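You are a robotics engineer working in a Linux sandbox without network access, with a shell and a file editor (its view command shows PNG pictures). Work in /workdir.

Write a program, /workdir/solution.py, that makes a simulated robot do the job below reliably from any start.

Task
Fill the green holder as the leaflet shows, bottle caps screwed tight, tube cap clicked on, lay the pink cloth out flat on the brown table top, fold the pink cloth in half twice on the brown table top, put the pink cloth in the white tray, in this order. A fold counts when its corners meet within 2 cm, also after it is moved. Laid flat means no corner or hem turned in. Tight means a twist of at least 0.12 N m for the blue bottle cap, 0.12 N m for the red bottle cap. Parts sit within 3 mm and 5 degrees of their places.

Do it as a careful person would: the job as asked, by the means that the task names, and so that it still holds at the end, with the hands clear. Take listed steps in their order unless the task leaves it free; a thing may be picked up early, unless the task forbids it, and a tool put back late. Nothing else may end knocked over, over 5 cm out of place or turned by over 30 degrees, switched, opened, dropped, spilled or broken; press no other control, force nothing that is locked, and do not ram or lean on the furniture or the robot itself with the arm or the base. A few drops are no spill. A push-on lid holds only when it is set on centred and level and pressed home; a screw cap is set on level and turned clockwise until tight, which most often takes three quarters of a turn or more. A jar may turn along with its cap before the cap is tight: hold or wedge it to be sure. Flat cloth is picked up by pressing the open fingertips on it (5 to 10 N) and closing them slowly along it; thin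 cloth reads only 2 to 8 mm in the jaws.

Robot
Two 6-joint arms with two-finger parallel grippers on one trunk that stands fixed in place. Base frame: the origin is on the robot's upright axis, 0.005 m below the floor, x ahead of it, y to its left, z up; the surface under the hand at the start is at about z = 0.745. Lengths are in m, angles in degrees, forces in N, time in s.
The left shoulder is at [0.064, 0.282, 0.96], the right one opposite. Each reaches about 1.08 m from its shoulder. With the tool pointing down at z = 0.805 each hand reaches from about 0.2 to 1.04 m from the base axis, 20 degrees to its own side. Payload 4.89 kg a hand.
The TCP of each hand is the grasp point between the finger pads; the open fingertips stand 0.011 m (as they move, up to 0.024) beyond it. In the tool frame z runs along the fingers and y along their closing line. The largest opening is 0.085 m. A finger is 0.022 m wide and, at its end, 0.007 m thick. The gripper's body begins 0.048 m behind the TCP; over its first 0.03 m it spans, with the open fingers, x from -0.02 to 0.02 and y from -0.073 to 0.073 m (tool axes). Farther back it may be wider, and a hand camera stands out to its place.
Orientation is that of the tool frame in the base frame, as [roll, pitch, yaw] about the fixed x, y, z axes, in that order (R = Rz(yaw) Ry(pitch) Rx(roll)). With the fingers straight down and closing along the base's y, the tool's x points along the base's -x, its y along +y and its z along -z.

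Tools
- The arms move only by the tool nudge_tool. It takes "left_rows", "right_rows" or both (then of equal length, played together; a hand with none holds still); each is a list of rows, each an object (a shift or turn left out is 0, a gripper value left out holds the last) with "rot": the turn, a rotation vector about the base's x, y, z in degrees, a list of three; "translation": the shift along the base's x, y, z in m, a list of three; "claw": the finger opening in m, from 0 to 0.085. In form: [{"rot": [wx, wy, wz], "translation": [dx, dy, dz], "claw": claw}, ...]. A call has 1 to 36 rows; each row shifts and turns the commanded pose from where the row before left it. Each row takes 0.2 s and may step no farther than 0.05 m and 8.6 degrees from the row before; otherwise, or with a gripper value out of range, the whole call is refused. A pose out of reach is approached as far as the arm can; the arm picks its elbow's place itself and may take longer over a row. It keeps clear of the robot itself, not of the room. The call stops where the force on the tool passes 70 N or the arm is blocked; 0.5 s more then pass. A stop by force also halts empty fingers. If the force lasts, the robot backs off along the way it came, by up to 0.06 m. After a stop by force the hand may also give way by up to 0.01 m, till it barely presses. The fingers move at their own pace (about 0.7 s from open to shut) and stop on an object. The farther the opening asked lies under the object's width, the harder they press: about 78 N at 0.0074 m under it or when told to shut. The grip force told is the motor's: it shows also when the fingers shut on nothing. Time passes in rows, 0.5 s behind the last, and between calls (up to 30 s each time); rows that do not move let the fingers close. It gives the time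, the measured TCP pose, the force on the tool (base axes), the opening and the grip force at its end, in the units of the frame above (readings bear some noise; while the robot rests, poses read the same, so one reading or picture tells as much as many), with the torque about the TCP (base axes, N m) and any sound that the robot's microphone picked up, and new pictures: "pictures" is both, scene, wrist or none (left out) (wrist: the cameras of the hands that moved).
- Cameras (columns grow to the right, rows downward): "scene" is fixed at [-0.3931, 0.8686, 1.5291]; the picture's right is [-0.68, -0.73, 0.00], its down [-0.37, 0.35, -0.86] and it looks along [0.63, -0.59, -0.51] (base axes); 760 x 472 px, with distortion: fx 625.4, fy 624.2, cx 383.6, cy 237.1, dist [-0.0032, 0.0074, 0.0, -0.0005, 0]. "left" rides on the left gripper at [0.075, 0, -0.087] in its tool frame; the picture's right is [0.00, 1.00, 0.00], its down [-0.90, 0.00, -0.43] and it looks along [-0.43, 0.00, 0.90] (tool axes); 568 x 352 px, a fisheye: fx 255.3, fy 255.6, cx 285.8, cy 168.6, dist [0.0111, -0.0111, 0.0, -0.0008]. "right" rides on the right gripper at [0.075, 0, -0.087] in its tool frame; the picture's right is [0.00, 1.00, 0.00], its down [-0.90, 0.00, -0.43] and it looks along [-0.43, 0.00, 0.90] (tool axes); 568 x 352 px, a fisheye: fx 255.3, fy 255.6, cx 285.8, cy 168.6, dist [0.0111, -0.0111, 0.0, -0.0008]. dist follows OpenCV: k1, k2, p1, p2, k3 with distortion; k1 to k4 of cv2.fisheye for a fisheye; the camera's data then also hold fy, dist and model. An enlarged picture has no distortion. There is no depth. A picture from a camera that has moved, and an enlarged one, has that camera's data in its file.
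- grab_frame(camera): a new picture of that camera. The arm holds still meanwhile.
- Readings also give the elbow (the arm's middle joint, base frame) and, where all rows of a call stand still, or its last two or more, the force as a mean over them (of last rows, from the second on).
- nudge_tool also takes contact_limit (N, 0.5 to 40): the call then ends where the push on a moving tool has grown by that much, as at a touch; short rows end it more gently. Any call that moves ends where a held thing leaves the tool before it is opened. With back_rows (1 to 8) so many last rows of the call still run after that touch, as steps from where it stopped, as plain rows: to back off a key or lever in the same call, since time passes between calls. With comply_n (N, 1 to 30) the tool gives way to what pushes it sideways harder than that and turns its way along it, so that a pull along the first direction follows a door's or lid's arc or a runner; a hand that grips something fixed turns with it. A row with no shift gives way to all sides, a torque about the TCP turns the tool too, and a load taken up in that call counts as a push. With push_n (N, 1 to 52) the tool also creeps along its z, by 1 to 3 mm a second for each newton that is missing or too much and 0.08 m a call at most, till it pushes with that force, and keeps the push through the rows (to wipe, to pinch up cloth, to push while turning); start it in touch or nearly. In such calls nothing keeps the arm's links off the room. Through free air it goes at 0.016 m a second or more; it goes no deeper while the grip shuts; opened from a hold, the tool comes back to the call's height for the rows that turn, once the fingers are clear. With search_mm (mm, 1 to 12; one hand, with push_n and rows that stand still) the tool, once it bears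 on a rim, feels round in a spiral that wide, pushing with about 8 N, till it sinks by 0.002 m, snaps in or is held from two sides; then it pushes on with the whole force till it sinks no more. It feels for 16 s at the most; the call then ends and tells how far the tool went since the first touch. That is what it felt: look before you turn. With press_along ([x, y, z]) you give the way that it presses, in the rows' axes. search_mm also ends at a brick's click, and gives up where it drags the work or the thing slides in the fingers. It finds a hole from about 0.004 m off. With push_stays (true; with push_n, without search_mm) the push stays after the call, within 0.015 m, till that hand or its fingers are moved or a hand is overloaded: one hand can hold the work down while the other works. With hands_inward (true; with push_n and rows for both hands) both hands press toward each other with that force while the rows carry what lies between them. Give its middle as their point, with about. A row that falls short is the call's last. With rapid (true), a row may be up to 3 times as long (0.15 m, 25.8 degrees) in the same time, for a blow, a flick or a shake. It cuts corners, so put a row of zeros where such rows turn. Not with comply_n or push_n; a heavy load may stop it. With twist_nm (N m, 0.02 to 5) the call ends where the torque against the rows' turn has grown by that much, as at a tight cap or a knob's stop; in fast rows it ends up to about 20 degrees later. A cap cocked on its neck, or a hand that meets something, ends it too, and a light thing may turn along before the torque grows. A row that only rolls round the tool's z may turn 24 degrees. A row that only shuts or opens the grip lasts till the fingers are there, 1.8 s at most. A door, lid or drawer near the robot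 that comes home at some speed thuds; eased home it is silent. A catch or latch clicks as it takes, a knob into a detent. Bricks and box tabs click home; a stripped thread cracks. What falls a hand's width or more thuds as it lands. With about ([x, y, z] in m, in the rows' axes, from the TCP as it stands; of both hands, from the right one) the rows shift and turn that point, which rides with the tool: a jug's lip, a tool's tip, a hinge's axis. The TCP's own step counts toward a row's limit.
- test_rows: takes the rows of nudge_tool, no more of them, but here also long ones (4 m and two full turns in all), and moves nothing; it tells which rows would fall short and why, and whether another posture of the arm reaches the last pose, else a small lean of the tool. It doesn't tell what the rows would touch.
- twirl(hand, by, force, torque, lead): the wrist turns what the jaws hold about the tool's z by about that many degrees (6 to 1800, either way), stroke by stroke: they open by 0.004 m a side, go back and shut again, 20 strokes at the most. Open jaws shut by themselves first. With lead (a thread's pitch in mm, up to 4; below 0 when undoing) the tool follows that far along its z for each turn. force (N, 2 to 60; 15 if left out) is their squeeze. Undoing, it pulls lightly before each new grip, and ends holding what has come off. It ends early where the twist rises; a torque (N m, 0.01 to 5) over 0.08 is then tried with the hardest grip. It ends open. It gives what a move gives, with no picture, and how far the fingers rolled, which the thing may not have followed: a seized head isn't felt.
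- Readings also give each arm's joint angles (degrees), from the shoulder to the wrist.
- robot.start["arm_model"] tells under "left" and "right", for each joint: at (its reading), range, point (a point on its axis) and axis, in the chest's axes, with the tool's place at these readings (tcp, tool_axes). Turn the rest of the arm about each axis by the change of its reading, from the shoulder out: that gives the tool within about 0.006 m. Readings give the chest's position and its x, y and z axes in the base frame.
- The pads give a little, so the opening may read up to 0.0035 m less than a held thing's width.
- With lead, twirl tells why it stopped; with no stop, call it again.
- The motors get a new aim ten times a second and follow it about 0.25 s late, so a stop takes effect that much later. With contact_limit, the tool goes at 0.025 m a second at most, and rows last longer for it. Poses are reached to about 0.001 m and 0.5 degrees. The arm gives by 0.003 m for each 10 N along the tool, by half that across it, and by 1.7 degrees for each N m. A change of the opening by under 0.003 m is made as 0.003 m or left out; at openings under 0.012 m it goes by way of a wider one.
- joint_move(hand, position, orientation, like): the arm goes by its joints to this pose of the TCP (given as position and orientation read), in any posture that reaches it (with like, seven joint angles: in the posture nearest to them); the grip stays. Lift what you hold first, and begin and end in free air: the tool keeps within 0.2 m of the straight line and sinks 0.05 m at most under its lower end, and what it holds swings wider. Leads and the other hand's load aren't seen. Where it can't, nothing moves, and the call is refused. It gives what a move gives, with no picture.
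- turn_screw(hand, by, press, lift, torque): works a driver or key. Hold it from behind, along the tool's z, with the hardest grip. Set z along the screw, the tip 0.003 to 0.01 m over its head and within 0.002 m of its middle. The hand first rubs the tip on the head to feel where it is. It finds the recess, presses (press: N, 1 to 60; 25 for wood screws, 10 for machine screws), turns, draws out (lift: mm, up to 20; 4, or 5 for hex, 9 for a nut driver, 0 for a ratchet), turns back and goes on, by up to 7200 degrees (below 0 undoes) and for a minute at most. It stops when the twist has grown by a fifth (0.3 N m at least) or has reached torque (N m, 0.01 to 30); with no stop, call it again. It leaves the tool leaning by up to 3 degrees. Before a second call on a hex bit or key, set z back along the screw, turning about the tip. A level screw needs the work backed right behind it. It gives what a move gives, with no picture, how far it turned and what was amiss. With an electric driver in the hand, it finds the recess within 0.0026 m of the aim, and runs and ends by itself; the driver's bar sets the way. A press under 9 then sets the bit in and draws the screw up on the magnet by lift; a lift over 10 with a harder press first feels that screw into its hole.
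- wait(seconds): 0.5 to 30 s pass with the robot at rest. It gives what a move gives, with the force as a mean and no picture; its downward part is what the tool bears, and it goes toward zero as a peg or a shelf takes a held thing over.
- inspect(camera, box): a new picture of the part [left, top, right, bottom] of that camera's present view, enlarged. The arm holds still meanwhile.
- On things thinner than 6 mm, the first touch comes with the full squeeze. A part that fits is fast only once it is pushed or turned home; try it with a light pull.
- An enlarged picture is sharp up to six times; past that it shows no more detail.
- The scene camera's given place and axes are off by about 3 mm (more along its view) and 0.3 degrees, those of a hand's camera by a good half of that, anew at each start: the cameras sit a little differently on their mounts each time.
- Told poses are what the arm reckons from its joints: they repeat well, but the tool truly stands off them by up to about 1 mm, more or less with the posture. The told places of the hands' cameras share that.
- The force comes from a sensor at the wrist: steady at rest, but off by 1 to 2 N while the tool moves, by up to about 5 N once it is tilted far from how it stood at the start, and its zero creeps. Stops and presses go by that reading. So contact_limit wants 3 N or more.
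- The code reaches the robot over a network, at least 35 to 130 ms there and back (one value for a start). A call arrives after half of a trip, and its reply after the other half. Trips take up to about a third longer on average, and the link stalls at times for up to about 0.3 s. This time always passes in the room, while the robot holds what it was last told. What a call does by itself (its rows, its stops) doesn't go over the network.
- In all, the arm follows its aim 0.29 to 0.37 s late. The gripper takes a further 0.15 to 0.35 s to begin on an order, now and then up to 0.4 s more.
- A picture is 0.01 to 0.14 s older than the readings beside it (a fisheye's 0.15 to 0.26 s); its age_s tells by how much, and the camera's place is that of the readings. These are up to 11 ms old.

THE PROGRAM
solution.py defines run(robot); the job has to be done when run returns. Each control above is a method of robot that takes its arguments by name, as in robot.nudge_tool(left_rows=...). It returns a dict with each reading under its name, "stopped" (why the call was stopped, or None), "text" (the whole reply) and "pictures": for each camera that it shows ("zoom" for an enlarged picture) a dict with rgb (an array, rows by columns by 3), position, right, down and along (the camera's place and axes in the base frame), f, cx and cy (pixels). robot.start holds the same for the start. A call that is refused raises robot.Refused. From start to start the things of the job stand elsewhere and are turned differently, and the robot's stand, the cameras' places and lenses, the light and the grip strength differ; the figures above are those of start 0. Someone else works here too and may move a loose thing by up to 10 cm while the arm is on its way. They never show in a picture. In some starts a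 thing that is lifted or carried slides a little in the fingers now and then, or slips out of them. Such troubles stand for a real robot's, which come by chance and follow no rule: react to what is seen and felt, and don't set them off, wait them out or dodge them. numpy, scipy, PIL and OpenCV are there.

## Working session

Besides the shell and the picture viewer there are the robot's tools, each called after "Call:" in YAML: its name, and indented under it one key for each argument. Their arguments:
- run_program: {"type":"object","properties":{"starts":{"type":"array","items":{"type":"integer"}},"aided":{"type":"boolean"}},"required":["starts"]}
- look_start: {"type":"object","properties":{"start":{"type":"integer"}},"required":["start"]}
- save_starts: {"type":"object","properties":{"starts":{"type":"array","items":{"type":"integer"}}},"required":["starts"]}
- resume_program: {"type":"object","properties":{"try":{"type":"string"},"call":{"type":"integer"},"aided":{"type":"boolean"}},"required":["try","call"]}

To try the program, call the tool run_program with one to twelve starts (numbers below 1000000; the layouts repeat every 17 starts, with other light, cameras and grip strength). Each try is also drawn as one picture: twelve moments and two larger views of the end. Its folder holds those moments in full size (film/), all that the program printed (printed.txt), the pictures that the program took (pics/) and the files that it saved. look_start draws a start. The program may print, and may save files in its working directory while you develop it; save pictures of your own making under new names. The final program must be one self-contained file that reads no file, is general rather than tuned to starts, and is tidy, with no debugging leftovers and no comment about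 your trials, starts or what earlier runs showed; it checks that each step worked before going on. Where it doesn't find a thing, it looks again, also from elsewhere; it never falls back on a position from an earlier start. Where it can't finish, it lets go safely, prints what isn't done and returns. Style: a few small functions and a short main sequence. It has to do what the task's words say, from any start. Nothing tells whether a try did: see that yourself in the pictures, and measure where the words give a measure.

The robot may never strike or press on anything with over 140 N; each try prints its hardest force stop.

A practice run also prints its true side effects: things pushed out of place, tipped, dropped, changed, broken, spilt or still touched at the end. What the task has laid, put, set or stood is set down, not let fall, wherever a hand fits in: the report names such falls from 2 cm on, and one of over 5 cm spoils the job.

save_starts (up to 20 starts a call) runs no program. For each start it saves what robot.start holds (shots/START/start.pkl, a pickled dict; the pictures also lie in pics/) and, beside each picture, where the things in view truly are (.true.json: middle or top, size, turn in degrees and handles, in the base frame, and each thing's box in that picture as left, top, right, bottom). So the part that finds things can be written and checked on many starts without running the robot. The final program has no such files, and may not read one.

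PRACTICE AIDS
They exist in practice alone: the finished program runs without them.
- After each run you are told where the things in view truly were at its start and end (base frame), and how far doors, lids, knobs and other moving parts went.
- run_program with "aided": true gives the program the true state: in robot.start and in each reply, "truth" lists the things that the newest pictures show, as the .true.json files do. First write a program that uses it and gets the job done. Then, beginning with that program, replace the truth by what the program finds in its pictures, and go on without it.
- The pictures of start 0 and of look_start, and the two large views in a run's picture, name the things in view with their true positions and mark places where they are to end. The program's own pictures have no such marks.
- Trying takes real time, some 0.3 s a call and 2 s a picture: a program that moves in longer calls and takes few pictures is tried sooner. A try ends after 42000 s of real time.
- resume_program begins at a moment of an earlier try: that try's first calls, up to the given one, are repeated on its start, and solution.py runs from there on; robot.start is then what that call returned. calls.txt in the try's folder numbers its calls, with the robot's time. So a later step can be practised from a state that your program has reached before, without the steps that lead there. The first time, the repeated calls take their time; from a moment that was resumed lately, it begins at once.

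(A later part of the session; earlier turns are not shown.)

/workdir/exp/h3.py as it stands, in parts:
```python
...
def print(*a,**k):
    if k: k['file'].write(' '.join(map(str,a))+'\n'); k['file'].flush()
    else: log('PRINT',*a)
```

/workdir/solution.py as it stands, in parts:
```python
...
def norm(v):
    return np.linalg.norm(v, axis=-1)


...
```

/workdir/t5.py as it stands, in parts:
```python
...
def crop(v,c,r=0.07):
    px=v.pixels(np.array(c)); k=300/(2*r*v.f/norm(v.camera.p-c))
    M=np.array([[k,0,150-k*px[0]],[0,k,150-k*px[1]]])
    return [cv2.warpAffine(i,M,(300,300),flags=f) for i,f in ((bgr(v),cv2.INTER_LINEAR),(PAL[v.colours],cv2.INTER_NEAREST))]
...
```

Call:
run_program:
  starts: [207,208,209,210,211,212,213,214,215,216,217,218]

```text
start 207: the program ran to its end; ended at 2276 s after 908 calls; force stops 0; side effects: none; picture: runs/116_start207/film.png
truly, at the start (base frame, m): cleaner dropper bottle middle [0.531, 0.426, 0.776], turned -77.0 degrees; anti-static dropper bottle middle [0.576, 0.209, 0.776], turned 166.0 degrees; yellow dusting brush middle [0.51, 0.246, 0.743], turned 108.0 degrees; purple swab tube middle [0.587, 0.093, 0.772], turned 38.0 degrees; orange dust blower middle [0.507, -0.009, 0.782], turned -54.0 degrees; teal polishing block middle [0.456, 0.164, 0.762], turned -180.0 degrees; blue bottle cap middle [0.621, -0.009, 0.747], turned -100.0 degrees; red bottle cap middle [0.574, 0.507, 0.747], turned -122.0 degrees; white tube cap middle [0.539, 0.08, 0.744], turned 7.0 degrees; pink cloth middle [0.717, -0.079, 0.753], its own corners [[0.717, -0.016, 0.737], [0.78, -0.111, 0.746], [0.793, -0.164, 0.737], [0.651, -0.083, 0.737]], 26% lying open; brown table top top [0.783, -0.023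, 0.736], turned -85.0 degrees; tray top [0.66, -0.364, 0.74], turned -85.0 degrees; white tray middle [0.66, -0.364, 0.746], turned -85.0 degrees
truly, at the end (base frame, m): cleaner dropper bottle middle [0.69, 0.384, 0.78], turned -83.0 degrees; anti-static dropper bottle middle [0.694, 0.338, 0.78], turned -85.0 degrees; yellow dusting brush middle [0.696, 0.305, 0.797], turned 64.0 degrees; purple swab tube middle [0.699, 0.274, 0.776], turned -15.0 degrees; orange dust blower middle [0.702, 0.232, 0.786], turned -77.0 degrees; teal polishing block middle [0.706, 0.186, 0.766], turned -86.0 degrees; blue bottle cap middle [0.69, 0.384, 0.814], turned 26.0 degrees; red bottle cap middle [0.694, 0.338, 0.814], turned -48.0 degrees; white tube cap middle [0.699, 0.274, 0.81], turned -45.0 degrees; pink cloth middle [0.651, -0.354, 0.747], its own corners [[0.57, -0.3, 0.748], [0.585, -0.289, 0.753], [0.574, -0.292, 0.756], [0.578, -0.289, 0.741]], 25% lying open; brown table top top [0.783, -0.023, 0.736], turned -85.0 degrees; tray top [0.661, -0.363, 0.74], turned -86.0 degrees; white tray middle [0.661, -0.363, 0.746], turned -86.0 degrees
Trying again: the cloth's layers slid apart
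Trying again: no corner of the cloth was caught
Trying again: the corners of the folded cloth do not meet

start 208: the program ran to its end; ended at 1041 s after 432 calls; force stops 0; side effects: none; picture: runs/116_start208/film.png
truly, at the start (base frame, m): cleaner dropper bottle middle [0.679, 0.454, 0.781], turned -79.0 degrees; anti-static dropper bottle middle [0.707, 0.061, 0.781], turned -43.0 degrees; yellow dusting brush middle [0.598, 0.411, 0.747], turned 85.0 degrees; purple swab tube middle [0.702, 0.197, 0.776], turned -23.0 degrees; orange dust blower middle [0.564, 0.171, 0.786], turned -131.0 degrees; teal polishing block middle [0.58, 0.282, 0.766], turned -173.0 degrees; blue bottle cap middle [0.63, 0.277, 0.752], turned -25.0 degrees; red bottle cap middle [0.529, 0.432, 0.752], turned 18.0 degrees; white tube cap middle [0.661, 0.508, 0.748], turned -117.0 degrees; pink cloth middle [0.854, 0.024, 0.756], its own corners [[0.846, 0.093, 0.741], [0.914, 0.021, 0.741], [0.939, -0.08, 0.741], [0.778, 0.029, 0.741]], 31% lying open; brown table top top [0.858, 0.049, 0.74], turned -86.0 degrees; tray top [0.732, -0.291, 0.744], turned -86.0 degrees; white tray middle [0.732, -0.291, 0.75], turned -86.0 degrees
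truly, at the end (base frame, m): cleaner dropper bottle middle [0.768, 0.456, 0.785], turned -86.0 degrees; anti-static dropper bottle middle [0.772, 0.411, 0.785], turned 92.0 degrees; yellow dusting brush middle [0.774, 0.378, 0.802], turned 4.0 degrees; purple swab tube middle [0.776, 0.347, 0.78], turned -93.0 degrees; orange dust blower middle [0.78, 0.305, 0.79], turned -170.0 degrees; teal polishing block middle [0.783, 0.259, 0.77], turned -86.0 degrees; blue bottle cap middle [0.768, 0.456, 0.818], turned -14.0 degrees; red bottle cap middle [0.772, 0.411, 0.818], turned 93.0 degrees; white tube cap middle [0.776, 0.347, 0.814], turned -65.0 degrees; pink cloth middle [0.735, -0.28, 0.748], its own corners [[0.658, -0.213, 0.752], [0.665, -0.215, 0.745], [0.657, -0.218, 0.747], [0.659, -0.216, 0.748]], 26% lying open; brown table top top [0.858, 0.049, 0.74], turned -86.0 degrees; tray top [0.735, -0.29, 0.744], turned -86.0 degrees; white tray middle [0.735, -0.29, 0.75], turned -86.0 degrees
Trying again: the hand was stopped on its way: stopped in row 9 (left hand): the held thing left the tool; the commanded pose is now the measured one
Trying again: the hand was stopped on its way: stopped in row 7 (left hand): the held thing left the tool; the commanded pose is now the measured one

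start 209: the program ran to its end; ended at 997 s after 362 calls; force stops 0; side effects: none; picture: runs/116_start209/film.png
truly, at the start (base frame, m): cleaner dropper bottle middle [0.627, 0.224, 0.79], turned -103.0 degrees; anti-static dropper bottle middle [0.814, 0.061, 0.79], turned 144.0 degrees; yellow dusting brush middle [0.683, 0.193, 0.756], turned 83.0 degrees; purple swab tube middle [0.636, 0.083, 0.785], turned -5.0 degrees; orange dust blower middle [0.741, 0.437, 0.795], turned -173.0 degrees; teal polishing block middle [0.536, 0.228, 0.775], turned 164.0 degrees; blue bottle cap middle [0.587, 0.334, 0.761], turned 125.0 degrees; red bottle cap middle [0.704, 0.309, 0.761], turned 167.0 degrees; white tube cap middle [0.5, 0.098, 0.757], turned -20.0 degrees; pink cloth middle [0.777, -0.052, 0.767], its own corners [[0.792, 0.008, 0.75], [0.838, -0.08, 0.757], [0.817, -0.175, 0.75], [0.727, -0.027, 0.766]], 28% lying open; brown table top top [0.827, -0.087, 0.75], turned -93.0 degrees; tray top [0.662, -0.41, 0.753], turned -93.0 degrees; white tray middle [0.662, -0.41, 0.759], turned -93.0 degrees
truly, at the end (base frame, m): cleaner dropper bottle middle [0.786, 0.328, 0.794], turned -95.0 degrees; anti-static dropper bottle middle [0.784, 0.282, 0.794], turned -92.0 degrees; yellow dusting brush middle [0.782, 0.249, 0.811], turned 57.0 degrees; purple swab tube middle [0.781, 0.218, 0.79], turned -65.0 degrees; orange dust blower middle [0.779, 0.176, 0.799], turned 108.0 degrees; teal polishing block middle [0.777, 0.129, 0.779], turned 87.0 degrees; blue bottle cap middle [0.786, 0.328, 0.827], turned -163.0 degrees; red bottle cap middle [0.784, 0.282, 0.827], turned -110.0 degrees; white tube cap middle [0.781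, 0.218, 0.824], turned 69.0 degrees; pink cloth middle [0.669, -0.404, 0.76], its own corners [[0.601, -0.334, 0.761], [0.604, -0.331, 0.761], [0.609, -0.327, 0.754], [0.606, -0.328, 0.758]], 26% lying open; brown table top top [0.827, -0.087, 0.75], turned -93.0 degrees; tray top [0.666, -0.408, 0.753], turned -92.0 degrees; white tray middle [0.666, -0.408, 0.759], turned -92.0 degrees
Trying again: the hands were stopped on their way to the cloth

start 210: the program ran to its end; ended at 838 s after 335 calls; force stops 0; side effects: none; picture: runs/116_start210/film.png
truly, at the start (base frame, m): cleaner dropper bottle middle [0.67, 0.203, 0.782], turned 97.0 degrees; anti-static dropper bottle middle [0.816, 0.439, 0.782], turned -89.0 degrees; yellow dusting brush middle [0.547, 0.352, 0.749], turned 97.0 degrees; purple swab tube middle [0.564, 0.139, 0.778], turned 50.0 degrees; orange dust blower middle [0.686, 0.34, 0.788], turned -91.0 degrees; teal polishing block middle [0.764, 0.09, 0.768], turned 157.0 degrees; blue bottle cap middle [0.662, 0.407, 0.753], turned 69.0 degrees; red bottle cap middle [0.668, 0.279, 0.753], turned 72.0 degrees; white tube cap middle [0.581, 0.185, 0.75], turned 121.0 degrees; pink cloth middle [0.791, -0.087, 0.758], its own corners [[0.814, -0.033, 0.742], [0.85, -0.124, 0.742], [0.829, -0.207, 0.742], [0.733, -0.062, 0.744]], 29% lying open; brown table top top [0.805, -0.058, 0.742], turned -96.0 degrees; tray top [0.62, -0.369, 0.746], turned -96.0 degrees; white tray middle [0.62, -0.369, 0.752], turned -96.0 degrees
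truly, at the end (base frame, m): cleaner dropper bottle middle [0.791, 0.359, 0.786], turned -97.0 degrees; anti-static dropper bottle middle [0.786, 0.313, 0.786], turned -98.0 degrees; yellow dusting brush middle [0.782, 0.281, 0.803], turned 54.0 degrees; purple swab tube middle [0.779, 0.25, 0.782], turned -16.0 degrees; orange dust blower middle [0.775, 0.209, 0.792], turned -35.0 degrees; teal polishing block middle [0.769, 0.162, 0.772], turned 83.0 degrees; blue bottle cap middle [0.791, 0.359, 0.819], turned 159.0 degrees; red bottle cap middle [0.786, 0.313, 0.819], turned 126.0 degrees; white tube cap middle [0.779, 0.25, 0.816], turned -154.0 degrees; pink cloth middle [0.618, -0.357, 0.75], its own corners [[0.558, -0.279, 0.749], [0.553, -0.281, 0.758], [0.554, -0.284, 0.751], [0.555, -0.282, 0.751]], 26% lying open; brown table top top [0.805, -0.058, 0.742], turned -96.0 degrees; tray top [0.622, -0.368, 0.746], turned -96.0 degrees; white tray middle [0.622, -0.368, 0.752], turned -96.0 degrees

start 211: the program ran to its end; ended at 1073 s after 440 calls; force stops 0; side effects: none; picture: runs/116_start211/film.png
truly, at the start (base frame, m): cleaner dropper bottle middle [0.802, 0.006, 0.777], turned 21.0 degrees; anti-static dropper bottle middle [0.735, 0.086, 0.777], turned -100.0 degrees; yellow dusting brush middle [0.544, 0.223, 0.744], turned 90.0 degrees; purple swab tube middle [0.69, 0.259, 0.773], turned 140.0 degrees; orange dust blower middle [0.704, 0.453, 0.783], turned 63.0 degrees; teal polishing block middle [0.553, 0.08, 0.763], turned 152.0 degrees; blue bottle cap middle [0.569, 0.339, 0.748], turned 88.0 degrees; red bottle cap middle [0.616, 0.304, 0.748], turned 95.0 degrees; white tube cap middle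 [0.708, 0.137, 0.745], turned 24.0 degrees; pink cloth middle [0.729, -0.089, 0.755], its own corners [[0.739, -0.032, 0.738], [0.792, -0.121, 0.742], [0.794, -0.203, 0.738], [0.667, -0.069, 0.738]], 30% lying open; brown table top top [0.824, -0.084, 0.737], turned -89.0 degrees; tray top [0.678, -0.416, 0.741], turned -89.0 degrees; white tray middle [0.678, -0.416, 0.747], turned -89.0 degrees
truly, at the end (base frame, m): cleaner dropper bottle middle [0.76, 0.328, 0.781], turned 90.0 degrees; anti-static dropper bottle middle [0.76, 0.281, 0.781], turned -89.0 degrees; yellow dusting brush middle [0.761, 0.249, 0.799], turned 60.0 degrees; purple swab tube middle [0.761, 0.218, 0.777], turned 68.0 degrees; orange dust blower middle [0.761, 0.175, 0.787], turned -10.0 degrees; teal polishing block middle [0.762, 0.129, 0.767], turned 90.0 degrees; blue bottle cap middle [0.76, 0.328, 0.815], turned 167.0 degrees; red bottle cap middle [0.76, 0.281, 0.815], turned 4.0 degrees; white tube cap middle [0.761, 0.218, 0.811], turned -52.0 degrees; pink cloth middle [0.68, -0.409, 0.745], its own corners [[0.607, -0.342, 0.744], [0.609, -0.34, 0.747], [0.606, -0.339, 0.748], [0.618, -0.335, 0.742]], 26% lying open; brown table top top [0.824, -0.084, 0.737], turned -89.0 degrees; tray top [0.68, -0.416, 0.741], turned -89.0 degrees; white tray middle [0.68, -0.416, 0.747], turned -89.0 degrees

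start 212: the program ran to its end; ended at 1055 s after 392 calls; force stops 0; side effects: none; picture: runs/116_start212/film.png
truly, at the start (base frame, m): cleaner dropper bottle middle [0.732, 0.073, 0.774], turned -70.0 degrees; anti-static dropper bottle middle [0.767, 0.514, 0.774], turned -53.0 degrees; yellow dusting brush middle [0.629, 0.345, 0.74], turned 110.0 degrees; purple swab tube middle [0.772, 0.319, 0.769], turned 56.0 degrees; orange dust blower middle [0.867, 0.062, 0.779], turned -68.0 degrees; teal polishing block middle [0.673, 0.159, 0.759], turned 173.0 degrees; blue bottle cap middle [0.819, 0.449, 0.745], turned -14.0 degrees; red bottle cap middle [0.721, 0.384, 0.745], turned -108.0 degrees; white tube cap middle [0.751, 0.208, 0.741], turned 5.0 degrees; pink cloth middle [0.871, -0.082, 0.751], its own corners [[0.851, -0.016, 0.734], [0.937, -0.081, 0.738], [0.973, -0.179, 0.734], [0.787, -0.094, 0.734]], 32% lying open; brown table top top [0.953, -0.02, 0.733], turned -87.0 degrees; tray top [0.821, -0.358, 0.737], turned -87.0 degrees
truly, at the end (base frame, m): cleaner dropper bottle middle [0.871, 0.389, 0.778], turned 94.0 degrees; anti-static dropper bottle middle [0.874, 0.342, 0.778], turned 93.0 degrees; yellow dusting brush middle [0.876, 0.309, 0.795], turned 63.0 degrees; purple swab tube middle [0.877, 0.279, 0.773], turned -14.0 degrees; orange dust blower middle [0.88, 0.236, 0.783], turned -108.0 degrees; teal polishing block middle [0.882, 0.191, 0.763], turned -87.0 degrees; blue bottle cap middle [0.871, 0.389, 0.811], turned 77.0 degrees; red bottle cap middle [0.874, 0.342, 0.811], turned -28.0 degrees; white tube cap middle [0.877, 0.279, 0.807], turned -64.0 degrees; pink cloth middle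 [0.825, -0.347, 0.741], its own corners [[0.75, -0.282, 0.739], [0.751, -0.284, 0.738], [0.759, -0.28, 0.74], [0.753, -0.282, 0.755]], 26% lying open; brown table top top [0.953, -0.02, 0.733], turned -87.0 degrees; tray top [0.825, -0.355, 0.737], turned -87.0 degrees; white tray middle [0.825, -0.355, 0.743], turned -87.0 degrees

start 213: the program ran to its end; ended at 941 s after 361 calls; force stops 0; side effects: none; picture: runs/116_start213/film.png
truly, at the start (base frame, m): cleaner dropper bottle middle [0.748, 0.419, 0.78], turned -9.0 degrees; anti-static dropper bottle middle [0.708, -0.035, 0.78], turned -110.0 degrees; yellow dusting brush middle [0.616, 0.288, 0.747], turned 83.0 degrees; purple swab tube middle [0.669, 0.287, 0.776], turned -21.0 degrees; orange dust blower middle [0.718, 0.117, 0.786], turned 32.0 degrees; teal polishing block middle [0.606, 0.001, 0.766], turned 171.0 degrees; blue bottle cap middle [0.552, 0.187, 0.751], turned 135.0 degrees; red bottle cap middle [0.559, 0.089, 0.751], turned -127.0 degrees; white tube cap middle [0.567, 0.241, 0.748], turned 156.0 degrees; pink cloth middle [0.675, -0.144, 0.756], its own corners [[0.695, -0.085, 0.741], [0.73, -0.184, 0.743], [0.711, -0.271, 0.741], [0.617, -0.116, 0.741]], 30% lying open; brown table top top [0.806, -0.131, 0.74], turned -95.0 degrees; tray top [0.627, -0.446, 0.744], turned -95.0 degrees; white tray middle [0.627, -0.446, 0.75], turned -95.0 degrees
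truly, at the end (base frame, m): cleaner dropper bottle middle [0.784, 0.286, 0.784], turned 84.0 degrees; anti-static dropper bottle middle [0.78, 0.24, 0.784], turned 86.0 degrees; yellow dusting brush middle [0.777, 0.206, 0.801], turned 39.0 degrees; purple swab tube middle [0.774, 0.176, 0.78], turned -100.0 degrees; orange dust blower middle [0.771, 0.134, 0.79], turned -31.0 degrees; teal polishing block middle [0.766, 0.088, 0.77], turned -95.0 degrees; blue bottle cap middle [0.784, 0.286, 0.818], turned -132.0 degrees; red bottle cap middle [0.78, 0.24, 0.818], turned -14.0 degrees; white tube cap middle [0.774, 0.176, 0.814], turned 76.0 degrees; pink cloth middle [0.619, -0.435, 0.752], its own corners [[0.554, -0.357, 0.746], [0.552, -0.362, 0.751], [0.564, -0.356, 0.745], [0.561, -0.361, 0.746]], 25% lying open; brown table top top [0.806, -0.131, 0.74], turned -95.0 degrees; tray top [0.629, -0.446, 0.744], turned -95.0 degrees; white tray middle [0.629, -0.446, 0.75], turned -95.0 degrees

start 214: the program ran to its end; ended at 1183 s after 524 calls; force stops 0; side effects: none; picture: runs/116_start214/film.png
truly, at the start (base frame, m): cleaner dropper bottle middle [0.646, 0.278, 0.777], turned -122.0 degrees; anti-static dropper bottle middle [0.571, 0.332, 0.777], turned -171.0 degrees; yellow dusting brush middle [0.522, 0.293, 0.744], turned 90.0 degrees; purple swab tube middle [0.527, 0.206, 0.773], turned 81.0 degrees; orange dust blower middle [0.648, -0.017, 0.783], turned -34.0 degrees; teal polishing block middle [0.588, 0.444, 0.763], turned 143.0 degrees; blue bottle cap middle [0.576, 0.174, 0.748], turned -175.0 degrees; red bottle cap middle [0.555, 0.037, 0.748], turned -148.0 degrees; white tube cap middle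 [0.656, 0.124, 0.745], turned 1.0 degrees; pink cloth middle [0.658, -0.137, 0.753], its own corners [[0.667, -0.08, 0.738], [0.727, -0.158, 0.738], [0.715, -0.253, 0.738], [0.602, -0.123, 0.742]], 29% lying open; brown table top top [0.774, -0.081, 0.737], turned -93.0 degrees; tray top [0.607, -0.403, 0.741], turned -93.0 degrees; white tray middle [0.607, -0.403, 0.747], turned -93.0 degrees; wiping kit leaflet middle [0.914, 0.103, 0.869], turned -92.0 degrees
truly, at the end (base frame, m): cleaner dropper bottle middle [0.734, 0.336, 0.781], turned -93.0 degrees; anti-static dropper bottle middle [0.732, 0.289, 0.781], turned -92.0 degrees; yellow dusting brush middle [0.731, 0.255, 0.798], turned 102.0 degrees; purple swab tube middle [0.729, 0.225, 0.777], turned 6.0 degrees; orange dust blower middle [0.726, 0.182, 0.787], turned -68.0 degrees; teal polishing block middle [0.724, 0.136, 0.767], turned 87.0 degrees; blue bottle cap middle [0.734, 0.336, 0.815], turned -78.0 degrees; red bottle cap middle [0.732, 0.289, 0.815], turned -43.0 degrees; white tube cap middle [0.729, 0.225, 0.811], turned -61.0 degrees; pink cloth middle [0.611, -0.39, 0.745], its own corners [[0.547, -0.316, 0.742], [0.545, -0.317, 0.747], [0.541, -0.318, 0.745], [0.546, -0.319, 0.744]], 26% lying open; brown table top top [0.774, -0.081, 0.737], turned -93.0 degrees; tray top [0.613, -0.401, 0.741], turned -92.0 degrees; white tray middle [0.613, -0.401, 0.747], turned -92.0 degrees
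Trying again: the cloth's layers were not caught cleanly

start 215: the program ran to its end; ended at 819 s after 337 calls; force stops 0; side effects: none; picture: runs/116_start215/film.png
truly, at the start (base frame, m): cleaner dropper bottle middle [0.575, 0.297, 0.771], turned 47.0 degrees; anti-static dropper bottle middle [0.669, 0.069, 0.771], turned 106.0 degrees; yellow dusting brush middle [0.49, 0.291, 0.737], turned 91.0 degrees; purple swab tube middle [0.583, 0.4, 0.766], turned -93.0 degrees; orange dust blower middle [0.547, 0.033, 0.776], turned 87.0 degrees; teal polishing block middle [0.6, 0.236, 0.756], turned -120.0 degrees; blue bottle cap middle [0.538, 0.136, 0.742], turned -5.0 degrees; red bottle cap middle [0.539, 0.199, 0.742], turned -71.0 degrees; white tube cap middle [0.464, 0.171, 0.738], turned 103.0 degrees; pink cloth middle [0.728, -0.08, 0.745], its own corners [[0.729, -0.019, 0.731], [0.794, -0.095, 0.731], [0.805, -0.187, 0.731], [0.666, -0.075, 0.733]], 31% lying open; brown table top top [0.776, -0.091, 0.73], turned -92.0 degrees; tray top [0.614, -0.415, 0.734], turned -92.0 degrees; white tray middle [0.614, -0.415, 0.74], turned -92.0 degrees; wiping kit leaflet middle [0.903, 0.244, 0.863], turned -87.0 degrees
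truly, at the end (base frame, m): cleaner dropper bottle middle [0.732, 0.324, 0.775], turned 88.0 degrees; anti-static dropper bottle middle [0.73, 0.277, 0.775], turned -91.0 degrees; yellow dusting brush middle [0.73, 0.244, 0.792], turned 57.0 degrees; purple swab tube middle [0.728, 0.214, 0.771], turned 174.0 degrees; orange dust blower middle [0.727, 0.171, 0.78], turned 56.0 degrees; teal polishing block middle [0.724, 0.125, 0.76], turned -92.0 degrees; blue bottle cap middle [0.732, 0.324, 0.808], turned 97.0 degrees; red bottle cap middle [0.73, 0.277, 0.808], turned 29.0 degrees; white tube cap middle [0.728, 0.214, 0.805], turned 46.0 degrees; pink cloth middle [0.617, -0.405, 0.738], its own corners [[0.545, -0.339, 0.739], [0.545, -0.334, 0.747], [0.556, -0.333, 0.735], [0.554, -0.334, 0.736]], 26% lying open; brown table top top [0.776, -0.091, 0.73], turned -92.0 degrees; tray top [0.617, -0.417, 0.734], turned -93.0 degrees; white tray middle [0.617, -0.417, 0.74], turned -93.0 degrees

start 216: the program ran to its end; ended at 825 s after 339 calls; force stops 0; side effects: none; picture: runs/116_start216/film.png
truly, at the start (base frame, m): cleaner dropper bottle middle [0.769, 0.109, 0.788], turned -34.0 degrees; anti-static dropper bottle middle [0.75, 0.439, 0.788], turned 174.0 degrees; yellow dusting brush middle [0.568, 0.337, 0.754], turned 75.0 degrees; purple swab tube middle [0.714, 0.111, 0.783], turned 170.0 degrees; orange dust blower middle [0.735, 0.334, 0.793], turned -18.0 degrees; teal polishing block middle [0.599, 0.222, 0.773], turned 3.0 degrees; blue bottle cap middle [0.736, 0.19, 0.759], turned 40.0 degrees; red bottle cap middle [0.656, 0.212, 0.759], turned 46.0 degrees; white tube cap middle [0.661, 0.285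, 0.755], turned -150.0 degrees; pink cloth middle [0.787, -0.061, 0.762], its own corners [[0.78, 0.01, 0.748], [0.856, -0.033, 0.748], [0.888, -0.177, 0.748], [0.653, -0.083, 0.748]], 39% lying open; brown table top top [0.887, -0.047, 0.747], turned -87.0 degrees; tray top [0.754, -0.385, 0.751], turned -87.0 degrees; white tray middle [0.754, -0.385, 0.757], turned -87.0 degrees
truly, at the end (base frame, m): cleaner dropper bottle middle [0.805, 0.362, 0.792], turned 91.0 degrees; anti-static dropper bottle middle [0.807, 0.315, 0.792], turned 94.0 degrees; yellow dusting brush middle [0.809, 0.282, 0.809], turned 109.0 degrees; purple swab tube middle [0.81, 0.252, 0.787], turned 116.0 degrees; orange dust blower middle [0.813, 0.209, 0.797], turned -74.0 degrees; teal polishing block middle [0.816, 0.164, 0.777], turned 93.0 degrees; blue bottle cap middle [0.805, 0.362, 0.825], turned 146.0 degrees; red bottle cap middle [0.807, 0.315, 0.825], turned -38.0 degrees; white tube cap middle [0.81, 0.252, 0.821], turned 138.0 degrees; pink cloth middle [0.755, -0.373, 0.757], its own corners [[0.681, -0.305, 0.761], [0.681, -0.305, 0.753], [0.679, -0.309, 0.756], [0.683, -0.307, 0.757]], 26% lying open; brown table top top [0.887, -0.047, 0.747], turned -87.0 degrees; tray top [0.758, -0.382, 0.751], turned -87.0 degrees; white tray middle [0.758, -0.382, 0.757], turned -87.0 degrees
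Trying again: the hand was stopped on its way: stopped in row 4 (left hand): the held thing left the tool; the commanded pose is now the measured one

start 217: the program ran to its end; ended at 1797 s after 720 calls; force stops 0; side effects: none; picture: runs/116_start217/film.png
truly, at the start (base frame, m): cleaner dropper bottle middle [0.604, 0.261, 0.789], turned -149.0 degrees; anti-static dropper bottle middle [0.672, 0.325, 0.789], turned -177.0 degrees; yellow dusting brush middle [0.598, 0.366, 0.756], turned 97.0 degrees; purple swab tube middle [0.551, 0.219, 0.785], turned 72.0 degrees; orange dust blower middle [0.752, 0.045, 0.795], turned 166.0 degrees; teal polishing block middle [0.63, 0.173, 0.775], turned 75.0 degrees; blue bottle cap middle [0.599, 0.01, 0.76], turned -170.0 degrees; red bottle cap middle [0.693, 0.416, 0.76], turned -81.0 degrees; white tube cap middle [0.687, 0.188, 0.757], turned -20.0 degrees; pink cloth middle [0.757, -0.096, 0.766], its own corners [[0.779, -0.035, 0.75], [0.811, -0.138, 0.753], [0.783, -0.221, 0.75], [0.697, -0.072, 0.75]], 27% lying open; brown table top top [0.813, -0.1, 0.749], turned -90.0 degrees; tray top [0.661, -0.429, 0.753], turned -90.0 degrees; white tray middle [0.661, -0.429, 0.759], turned -90.0 degrees; wiping kit leaflet middle [0.98, -0.019, 0.881], turned -74.0 degrees
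truly, at the end (base frame, m): cleaner dropper bottle middle [0.756, 0.313, 0.793], turned -91.0 degrees; anti-static dropper bottle middle [0.755, 0.268, 0.793], turned 89.0 degrees; yellow dusting brush middle [0.755, 0.233, 0.81], turned 51.0 degrees; purple swab tube middle [0.755, 0.203, 0.789], turned -3.0 degrees; orange dust blower middle [0.755, 0.161, 0.799], turned 119.0 degrees; teal polishing block middle [0.754, 0.114, 0.779], turned 90.0 degrees; blue bottle cap middle [0.756, 0.313, 0.827], turned -55.0 degrees; red bottle cap middle [0.755, 0.268, 0.827], turned 174.0 degrees; white tube cap middle [0.755, 0.203, 0.823], turned -93.0 degrees; pink cloth middle [0.657, -0.418, 0.757], its own corners [[0.588, -0.348, 0.754], [0.584, -0.351, 0.763], [0.588, -0.349, 0.762], [0.577, -0.359, 0.754]], 27% lying open; brown table top top [0.813, -0.1, 0.749], turned -90.0 degrees; tray top [0.663, -0.428, 0.753], turned -90.0 degrees; white tray middle [0.663, -0.428, 0.759], turned -90.0 degrees
Trying again: the hand was stopped on its way: stopped in row 5 (left hand): the held thing left the tool; the commanded pose is now the measured one
Trying again: the hands were stopped on their way to the cloth
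Trying again: the cloth's layers slid apart

start 218: the program ran to its end; ended at 912 s after 334 calls; force stops 0; side effects: none; picture: runs/116_start218/film.png
truly, at the start (base frame, m): cleaner dropper bottle middle [0.619, 0.508, 0.786], turned 59.0 degrees; anti-static dropper bottle middle [0.697, 0.406, 0.786], turned 92.0 degrees; yellow dusting brush middle [0.568, 0.371, 0.753], turned 107.0 degrees; purple swab tube middle [0.497, 0.381, 0.782], turned 69.0 degrees; orange dust blower middle [0.684, 0.078, 0.792], turned 140.0 degrees; teal polishing block middle [0.511, 0.284, 0.772], turned 13.0 degrees; blue bottle cap middle [0.647, 0.384, 0.757], turned 97.0 degrees; red bottle cap middle [0.618, 0.139, 0.757], turned 165.0 degrees; white tube cap middle [0.55, 0.503, 0.754], turned -125.0 degrees; pink cloth middle [0.754, 0.008, 0.762], its own corners [[0.783, 0.059, 0.747], [0.782, -0.06, 0.75], [0.778, -0.106, 0.747], [0.695, 0.048, 0.748]], 27% lying open; brown table top top [0.858, 0.023, 0.746], turned -84.0 degrees; tray top [0.743, -0.321, 0.75], turned -84.0 degrees; white tray middle [0.743, -0.321, 0.756], turned -84.0 degrees
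truly, at the end (base frame, m): cleaner dropper bottle middle [0.756, 0.427, 0.79], turned 93.0 degrees; anti-static dropper bottle middle [0.761, 0.381, 0.79], turned 96.0 degrees; yellow dusting brush middle [0.765, 0.349, 0.807], turned 51.0 degrees; purple swab tube middle [0.768, 0.318, 0.786], turned -16.0 degrees; orange dust blower middle [0.772, 0.276, 0.796], turned 101.0 degrees; teal polishing block middle [0.778, 0.229, 0.776], turned 96.0 degrees; blue bottle cap middle [0.756, 0.427, 0.824], turned -173.0 degrees; red bottle cap middle [0.761, 0.381, 0.824], turned -81.0 degrees; white tube cap middle [0.768, 0.318, 0.82], turned -72.0 degrees; pink cloth middle [0.743, -0.309, 0.754], its own corners [[0.669, -0.246, 0.751], [0.667, -0.245, 0.754], [0.664, -0.25, 0.754], [0.668, -0.246, 0.758]], 26% lying open; brown table top top [0.858, 0.023, 0.746], turned -84.0 degrees; tray top [0.745, -0.319, 0.75], turned -84.0 degrees; white tray middle [0.745, -0.319, 0.756], turned -84.0 degrees
```

```bash
cd /workdir && cat > sp.py <<'EOF'
import numpy as np
C={207:[[0.57,-0.3,0.748],[0.585,-0.289,0.753],[0.574,-0.292,0.756],[0.578,-0.289,0.741]],
208:[[0.658,-0.213,0.752],[0.665,-0.215,0.745],[0.657,-0.218,0.747],[0.659,-0.216,0.748]],
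209:[[0.601,-0.334,0.761],[0.604,-0.331,0.761],[0.609,-0.327,0.754],[0.606,-0.328,0.758]],
210:[[0.558,-0.279,0.749],[0.553,-0.281,0.758],[0.554,-0.284,0.751],[0.555,-0.282,0.751]],
211:[[0.607,-0.342,0.744],[0.609,-0.34,0.747],[0.606,-0.339,0.748],[0.618,-0.335,0.742]],
212:[[0.75,-0.282,0.739],[0.751,-0.284,0.738],[0.759,-0.28,0.74],[0.753,-0.282,0.755]],
213:[[0.554,-0.357,0.746],[0.552,-0.362,0.751],[0.564,-0.356,0.745],[0.561,-0.361,0.746]],
214:[[0.547,-0.316,0.742],[0.545,-0.317,0.747],[0.541,-0.318,0.745],[0.546,-0.319,0.744]],
215:[[0.545,-0.339,0.739],[0.545,-0.334,0.747],[0.556,-0.333,0.735],[0.554,-0.334,0.736]],
216:[[0.681,-0.305,0.761],[0.681,-0.305,0.753],[0.679,-0.309,0.756],[0.683,-0.307,0.757]],
217:[[0.588,-0.348,0.754],[0.584,-0.351,0.763],[0.588,-0.349,0.762],[0.577,-0.359,0.754]],
218:[[0.669,-0.246,0.751],[0.667,-0.245,0.754],[0.664,-0.25,0.754],[0.668,-0.246,0.758]]}
for s,c in C.items():
    c=np.array(c); d=c[:,None]-c
    print(s,'3D %.1f'%(1000*np.linalg.norm(d,axis=-1).max()),'2D %.1f'%(1000*np.linalg.norm(d[...,:2],axis=-1).max()))
EOF
python3 sp.py; cmp solution.py keep/final_v3.py && echo same; python3 -c "
from PIL import Image
import glob,re
out=Image.new('RGB',(1500,500))
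for k,s in enumerate(range(207,219)):
    f=sorted(glob.glob(f'runs/116_start{s}/pics/*_zoom.png'),key=lambda f:int(re.search(r'(\d+)_zoom',f)[1]))[-2]
    out.paste(Image.open(f).convert('RGB').crop((124,140,444,460)).resize((250,250)),((k%6)*250,(k//6)*250))
out.save('m.png')
"
```

```text
207 3D 19.3 2D 18.6
208 3D 10.1 2D 8.5
209 3D 12.7 2D 10.6
210 3D 10.5 2D 6.4
211 3D 14.0 2D 13.0
212 3D 17.2 2D 9.2
213 3D 14.7 2D 13.4
214 3D 7.0 2D 6.3
215 3D 16.3 2D 12.5
216 3D 8.0 2D 4.5
217 3D 16.9 2D 15.6
218 3D 7.1 2D 6.4
same
```

View /workdir/m.png

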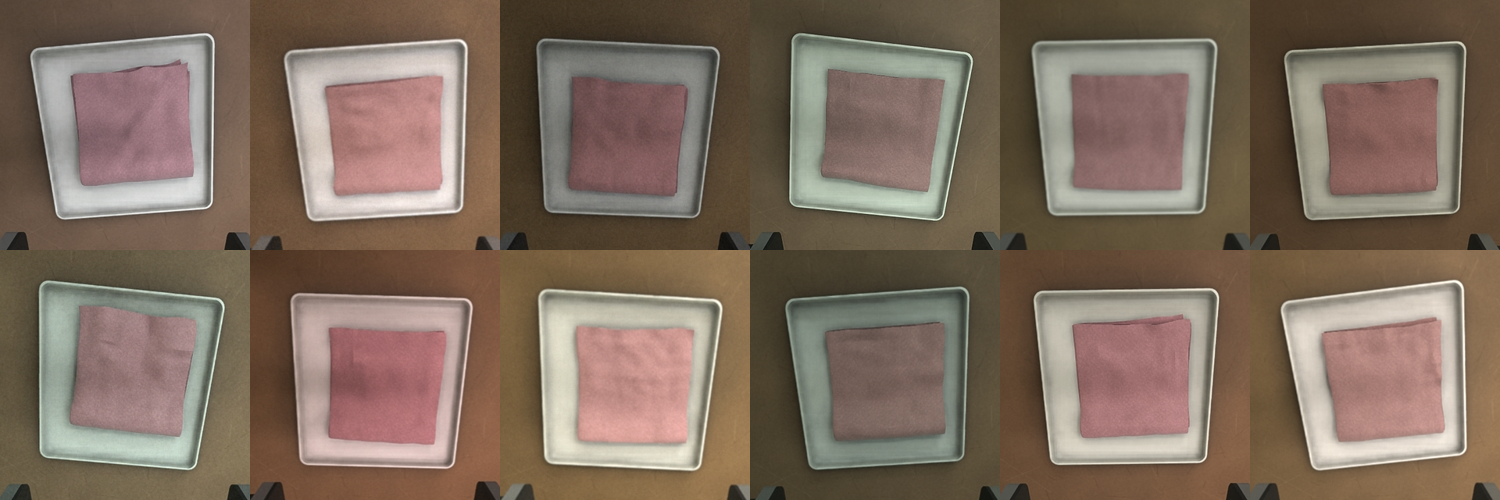

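View /workdir/runs/116_start216/film.png

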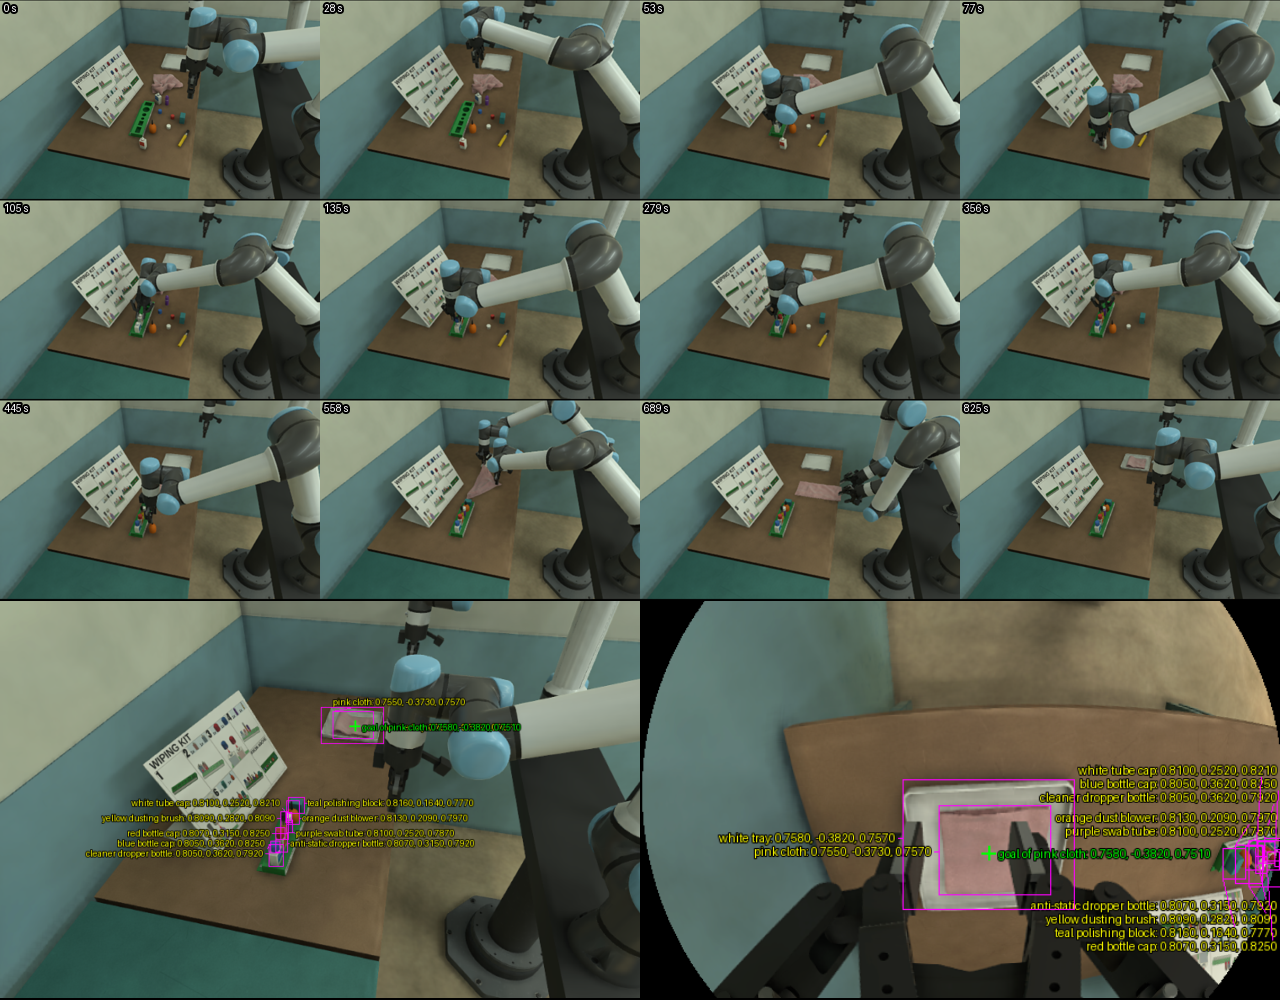

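```bash
cd /workdir; for s in 209 217; do cat runs/116_start$s/printed.txt | cut -c1-160; awk 'NF>4' runs/116_start$s/calls.txt | head; done; cmp solution.py runs/116_start218/solution.py && echo "solution.py is the tested file"; grep -n "twirl" -B3 -A8 solution.py | cut -c1-170; grep -nE "open\(|pickle|truth|imwrite|imread|print\(" solution.py; wc -l solution.py
```

```text
Trying again: the hands were stopped on their way to the cloth
Trying again: the hand was stopped on its way: stopped in row 5 (left hand): the held thing left the tool; the commanded pose is now the measured one
Trying again: the hands were stopped on their way to the cloth
Trying again: the cloth's layers slid apart
solution.py is the tested file
1101-    """Screw tight or click on what needs it, and let go; tells whether that worked and the top is at its height."""
1102-    done = True
1103-    if thing.name in SCREW_CAPS:
1104:        turns = (rig.call("twirl", hand=HAND, by=1200, force=force, torque=TIGHT, lead=PITCH) for force in (15, 40, 40))
1105-        done = any("torque" in str(reply["stopped"]) for reply in turns)
1106-    let_go(rig, thing, grip)
1107-    rise = feel(rig, scene, thing.pose(Z * thing.height), (90, 270))
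1108-    if thing.name == "tube cap" and abs(rise) < 0.005:
1109-        rig.rows({HAND: [{}] * 12}, push_n=52, press_along=[0, 0, -1])
1110-        rig.shift(HAND, Z * 0.06, step=0.02)
1111-        return "snap" in rig.heard
1112-    return done and abs(rise) < 0.003
--
1117-    travel(rig, scene, backed_off(hold, thing).shifted(Z * 0.02), claw=grip.opening)
1118-    rig.follow({HAND: [hold]}, step=0.004, contact_limit=5)
1119-    if thing.name in SCREW_CAPS:
1120:        rig.call("twirl", hand=HAND, by=-900, force=40)
1121-    rig.grip([HAND], grip.width - thing.give)
1122-    thing.pose = rig.pose(HAND) @ grip.tool.inv()
1123-
1124-
1125-def seat(rig, scene, thing, grip, goal):
1126-    """Set a held thing in its pocket or on its neck, and make it fast."""
1127-    if thing.name in CAPS:
1128-        carry(rig, scene, thing, goal.shifted(Z * (scene.things[CAPS[thing.name]].height - CAP_SEAT + 0.008)))
1172:                print("Trying again:", trouble)
1569:            print("Trying again:", trouble)
1826:            print("Trying again:", trouble)
1842:        print(f"Stopped, because {trouble}. Not done: {'; '.join(undone)}.")
1844 solution.py
```

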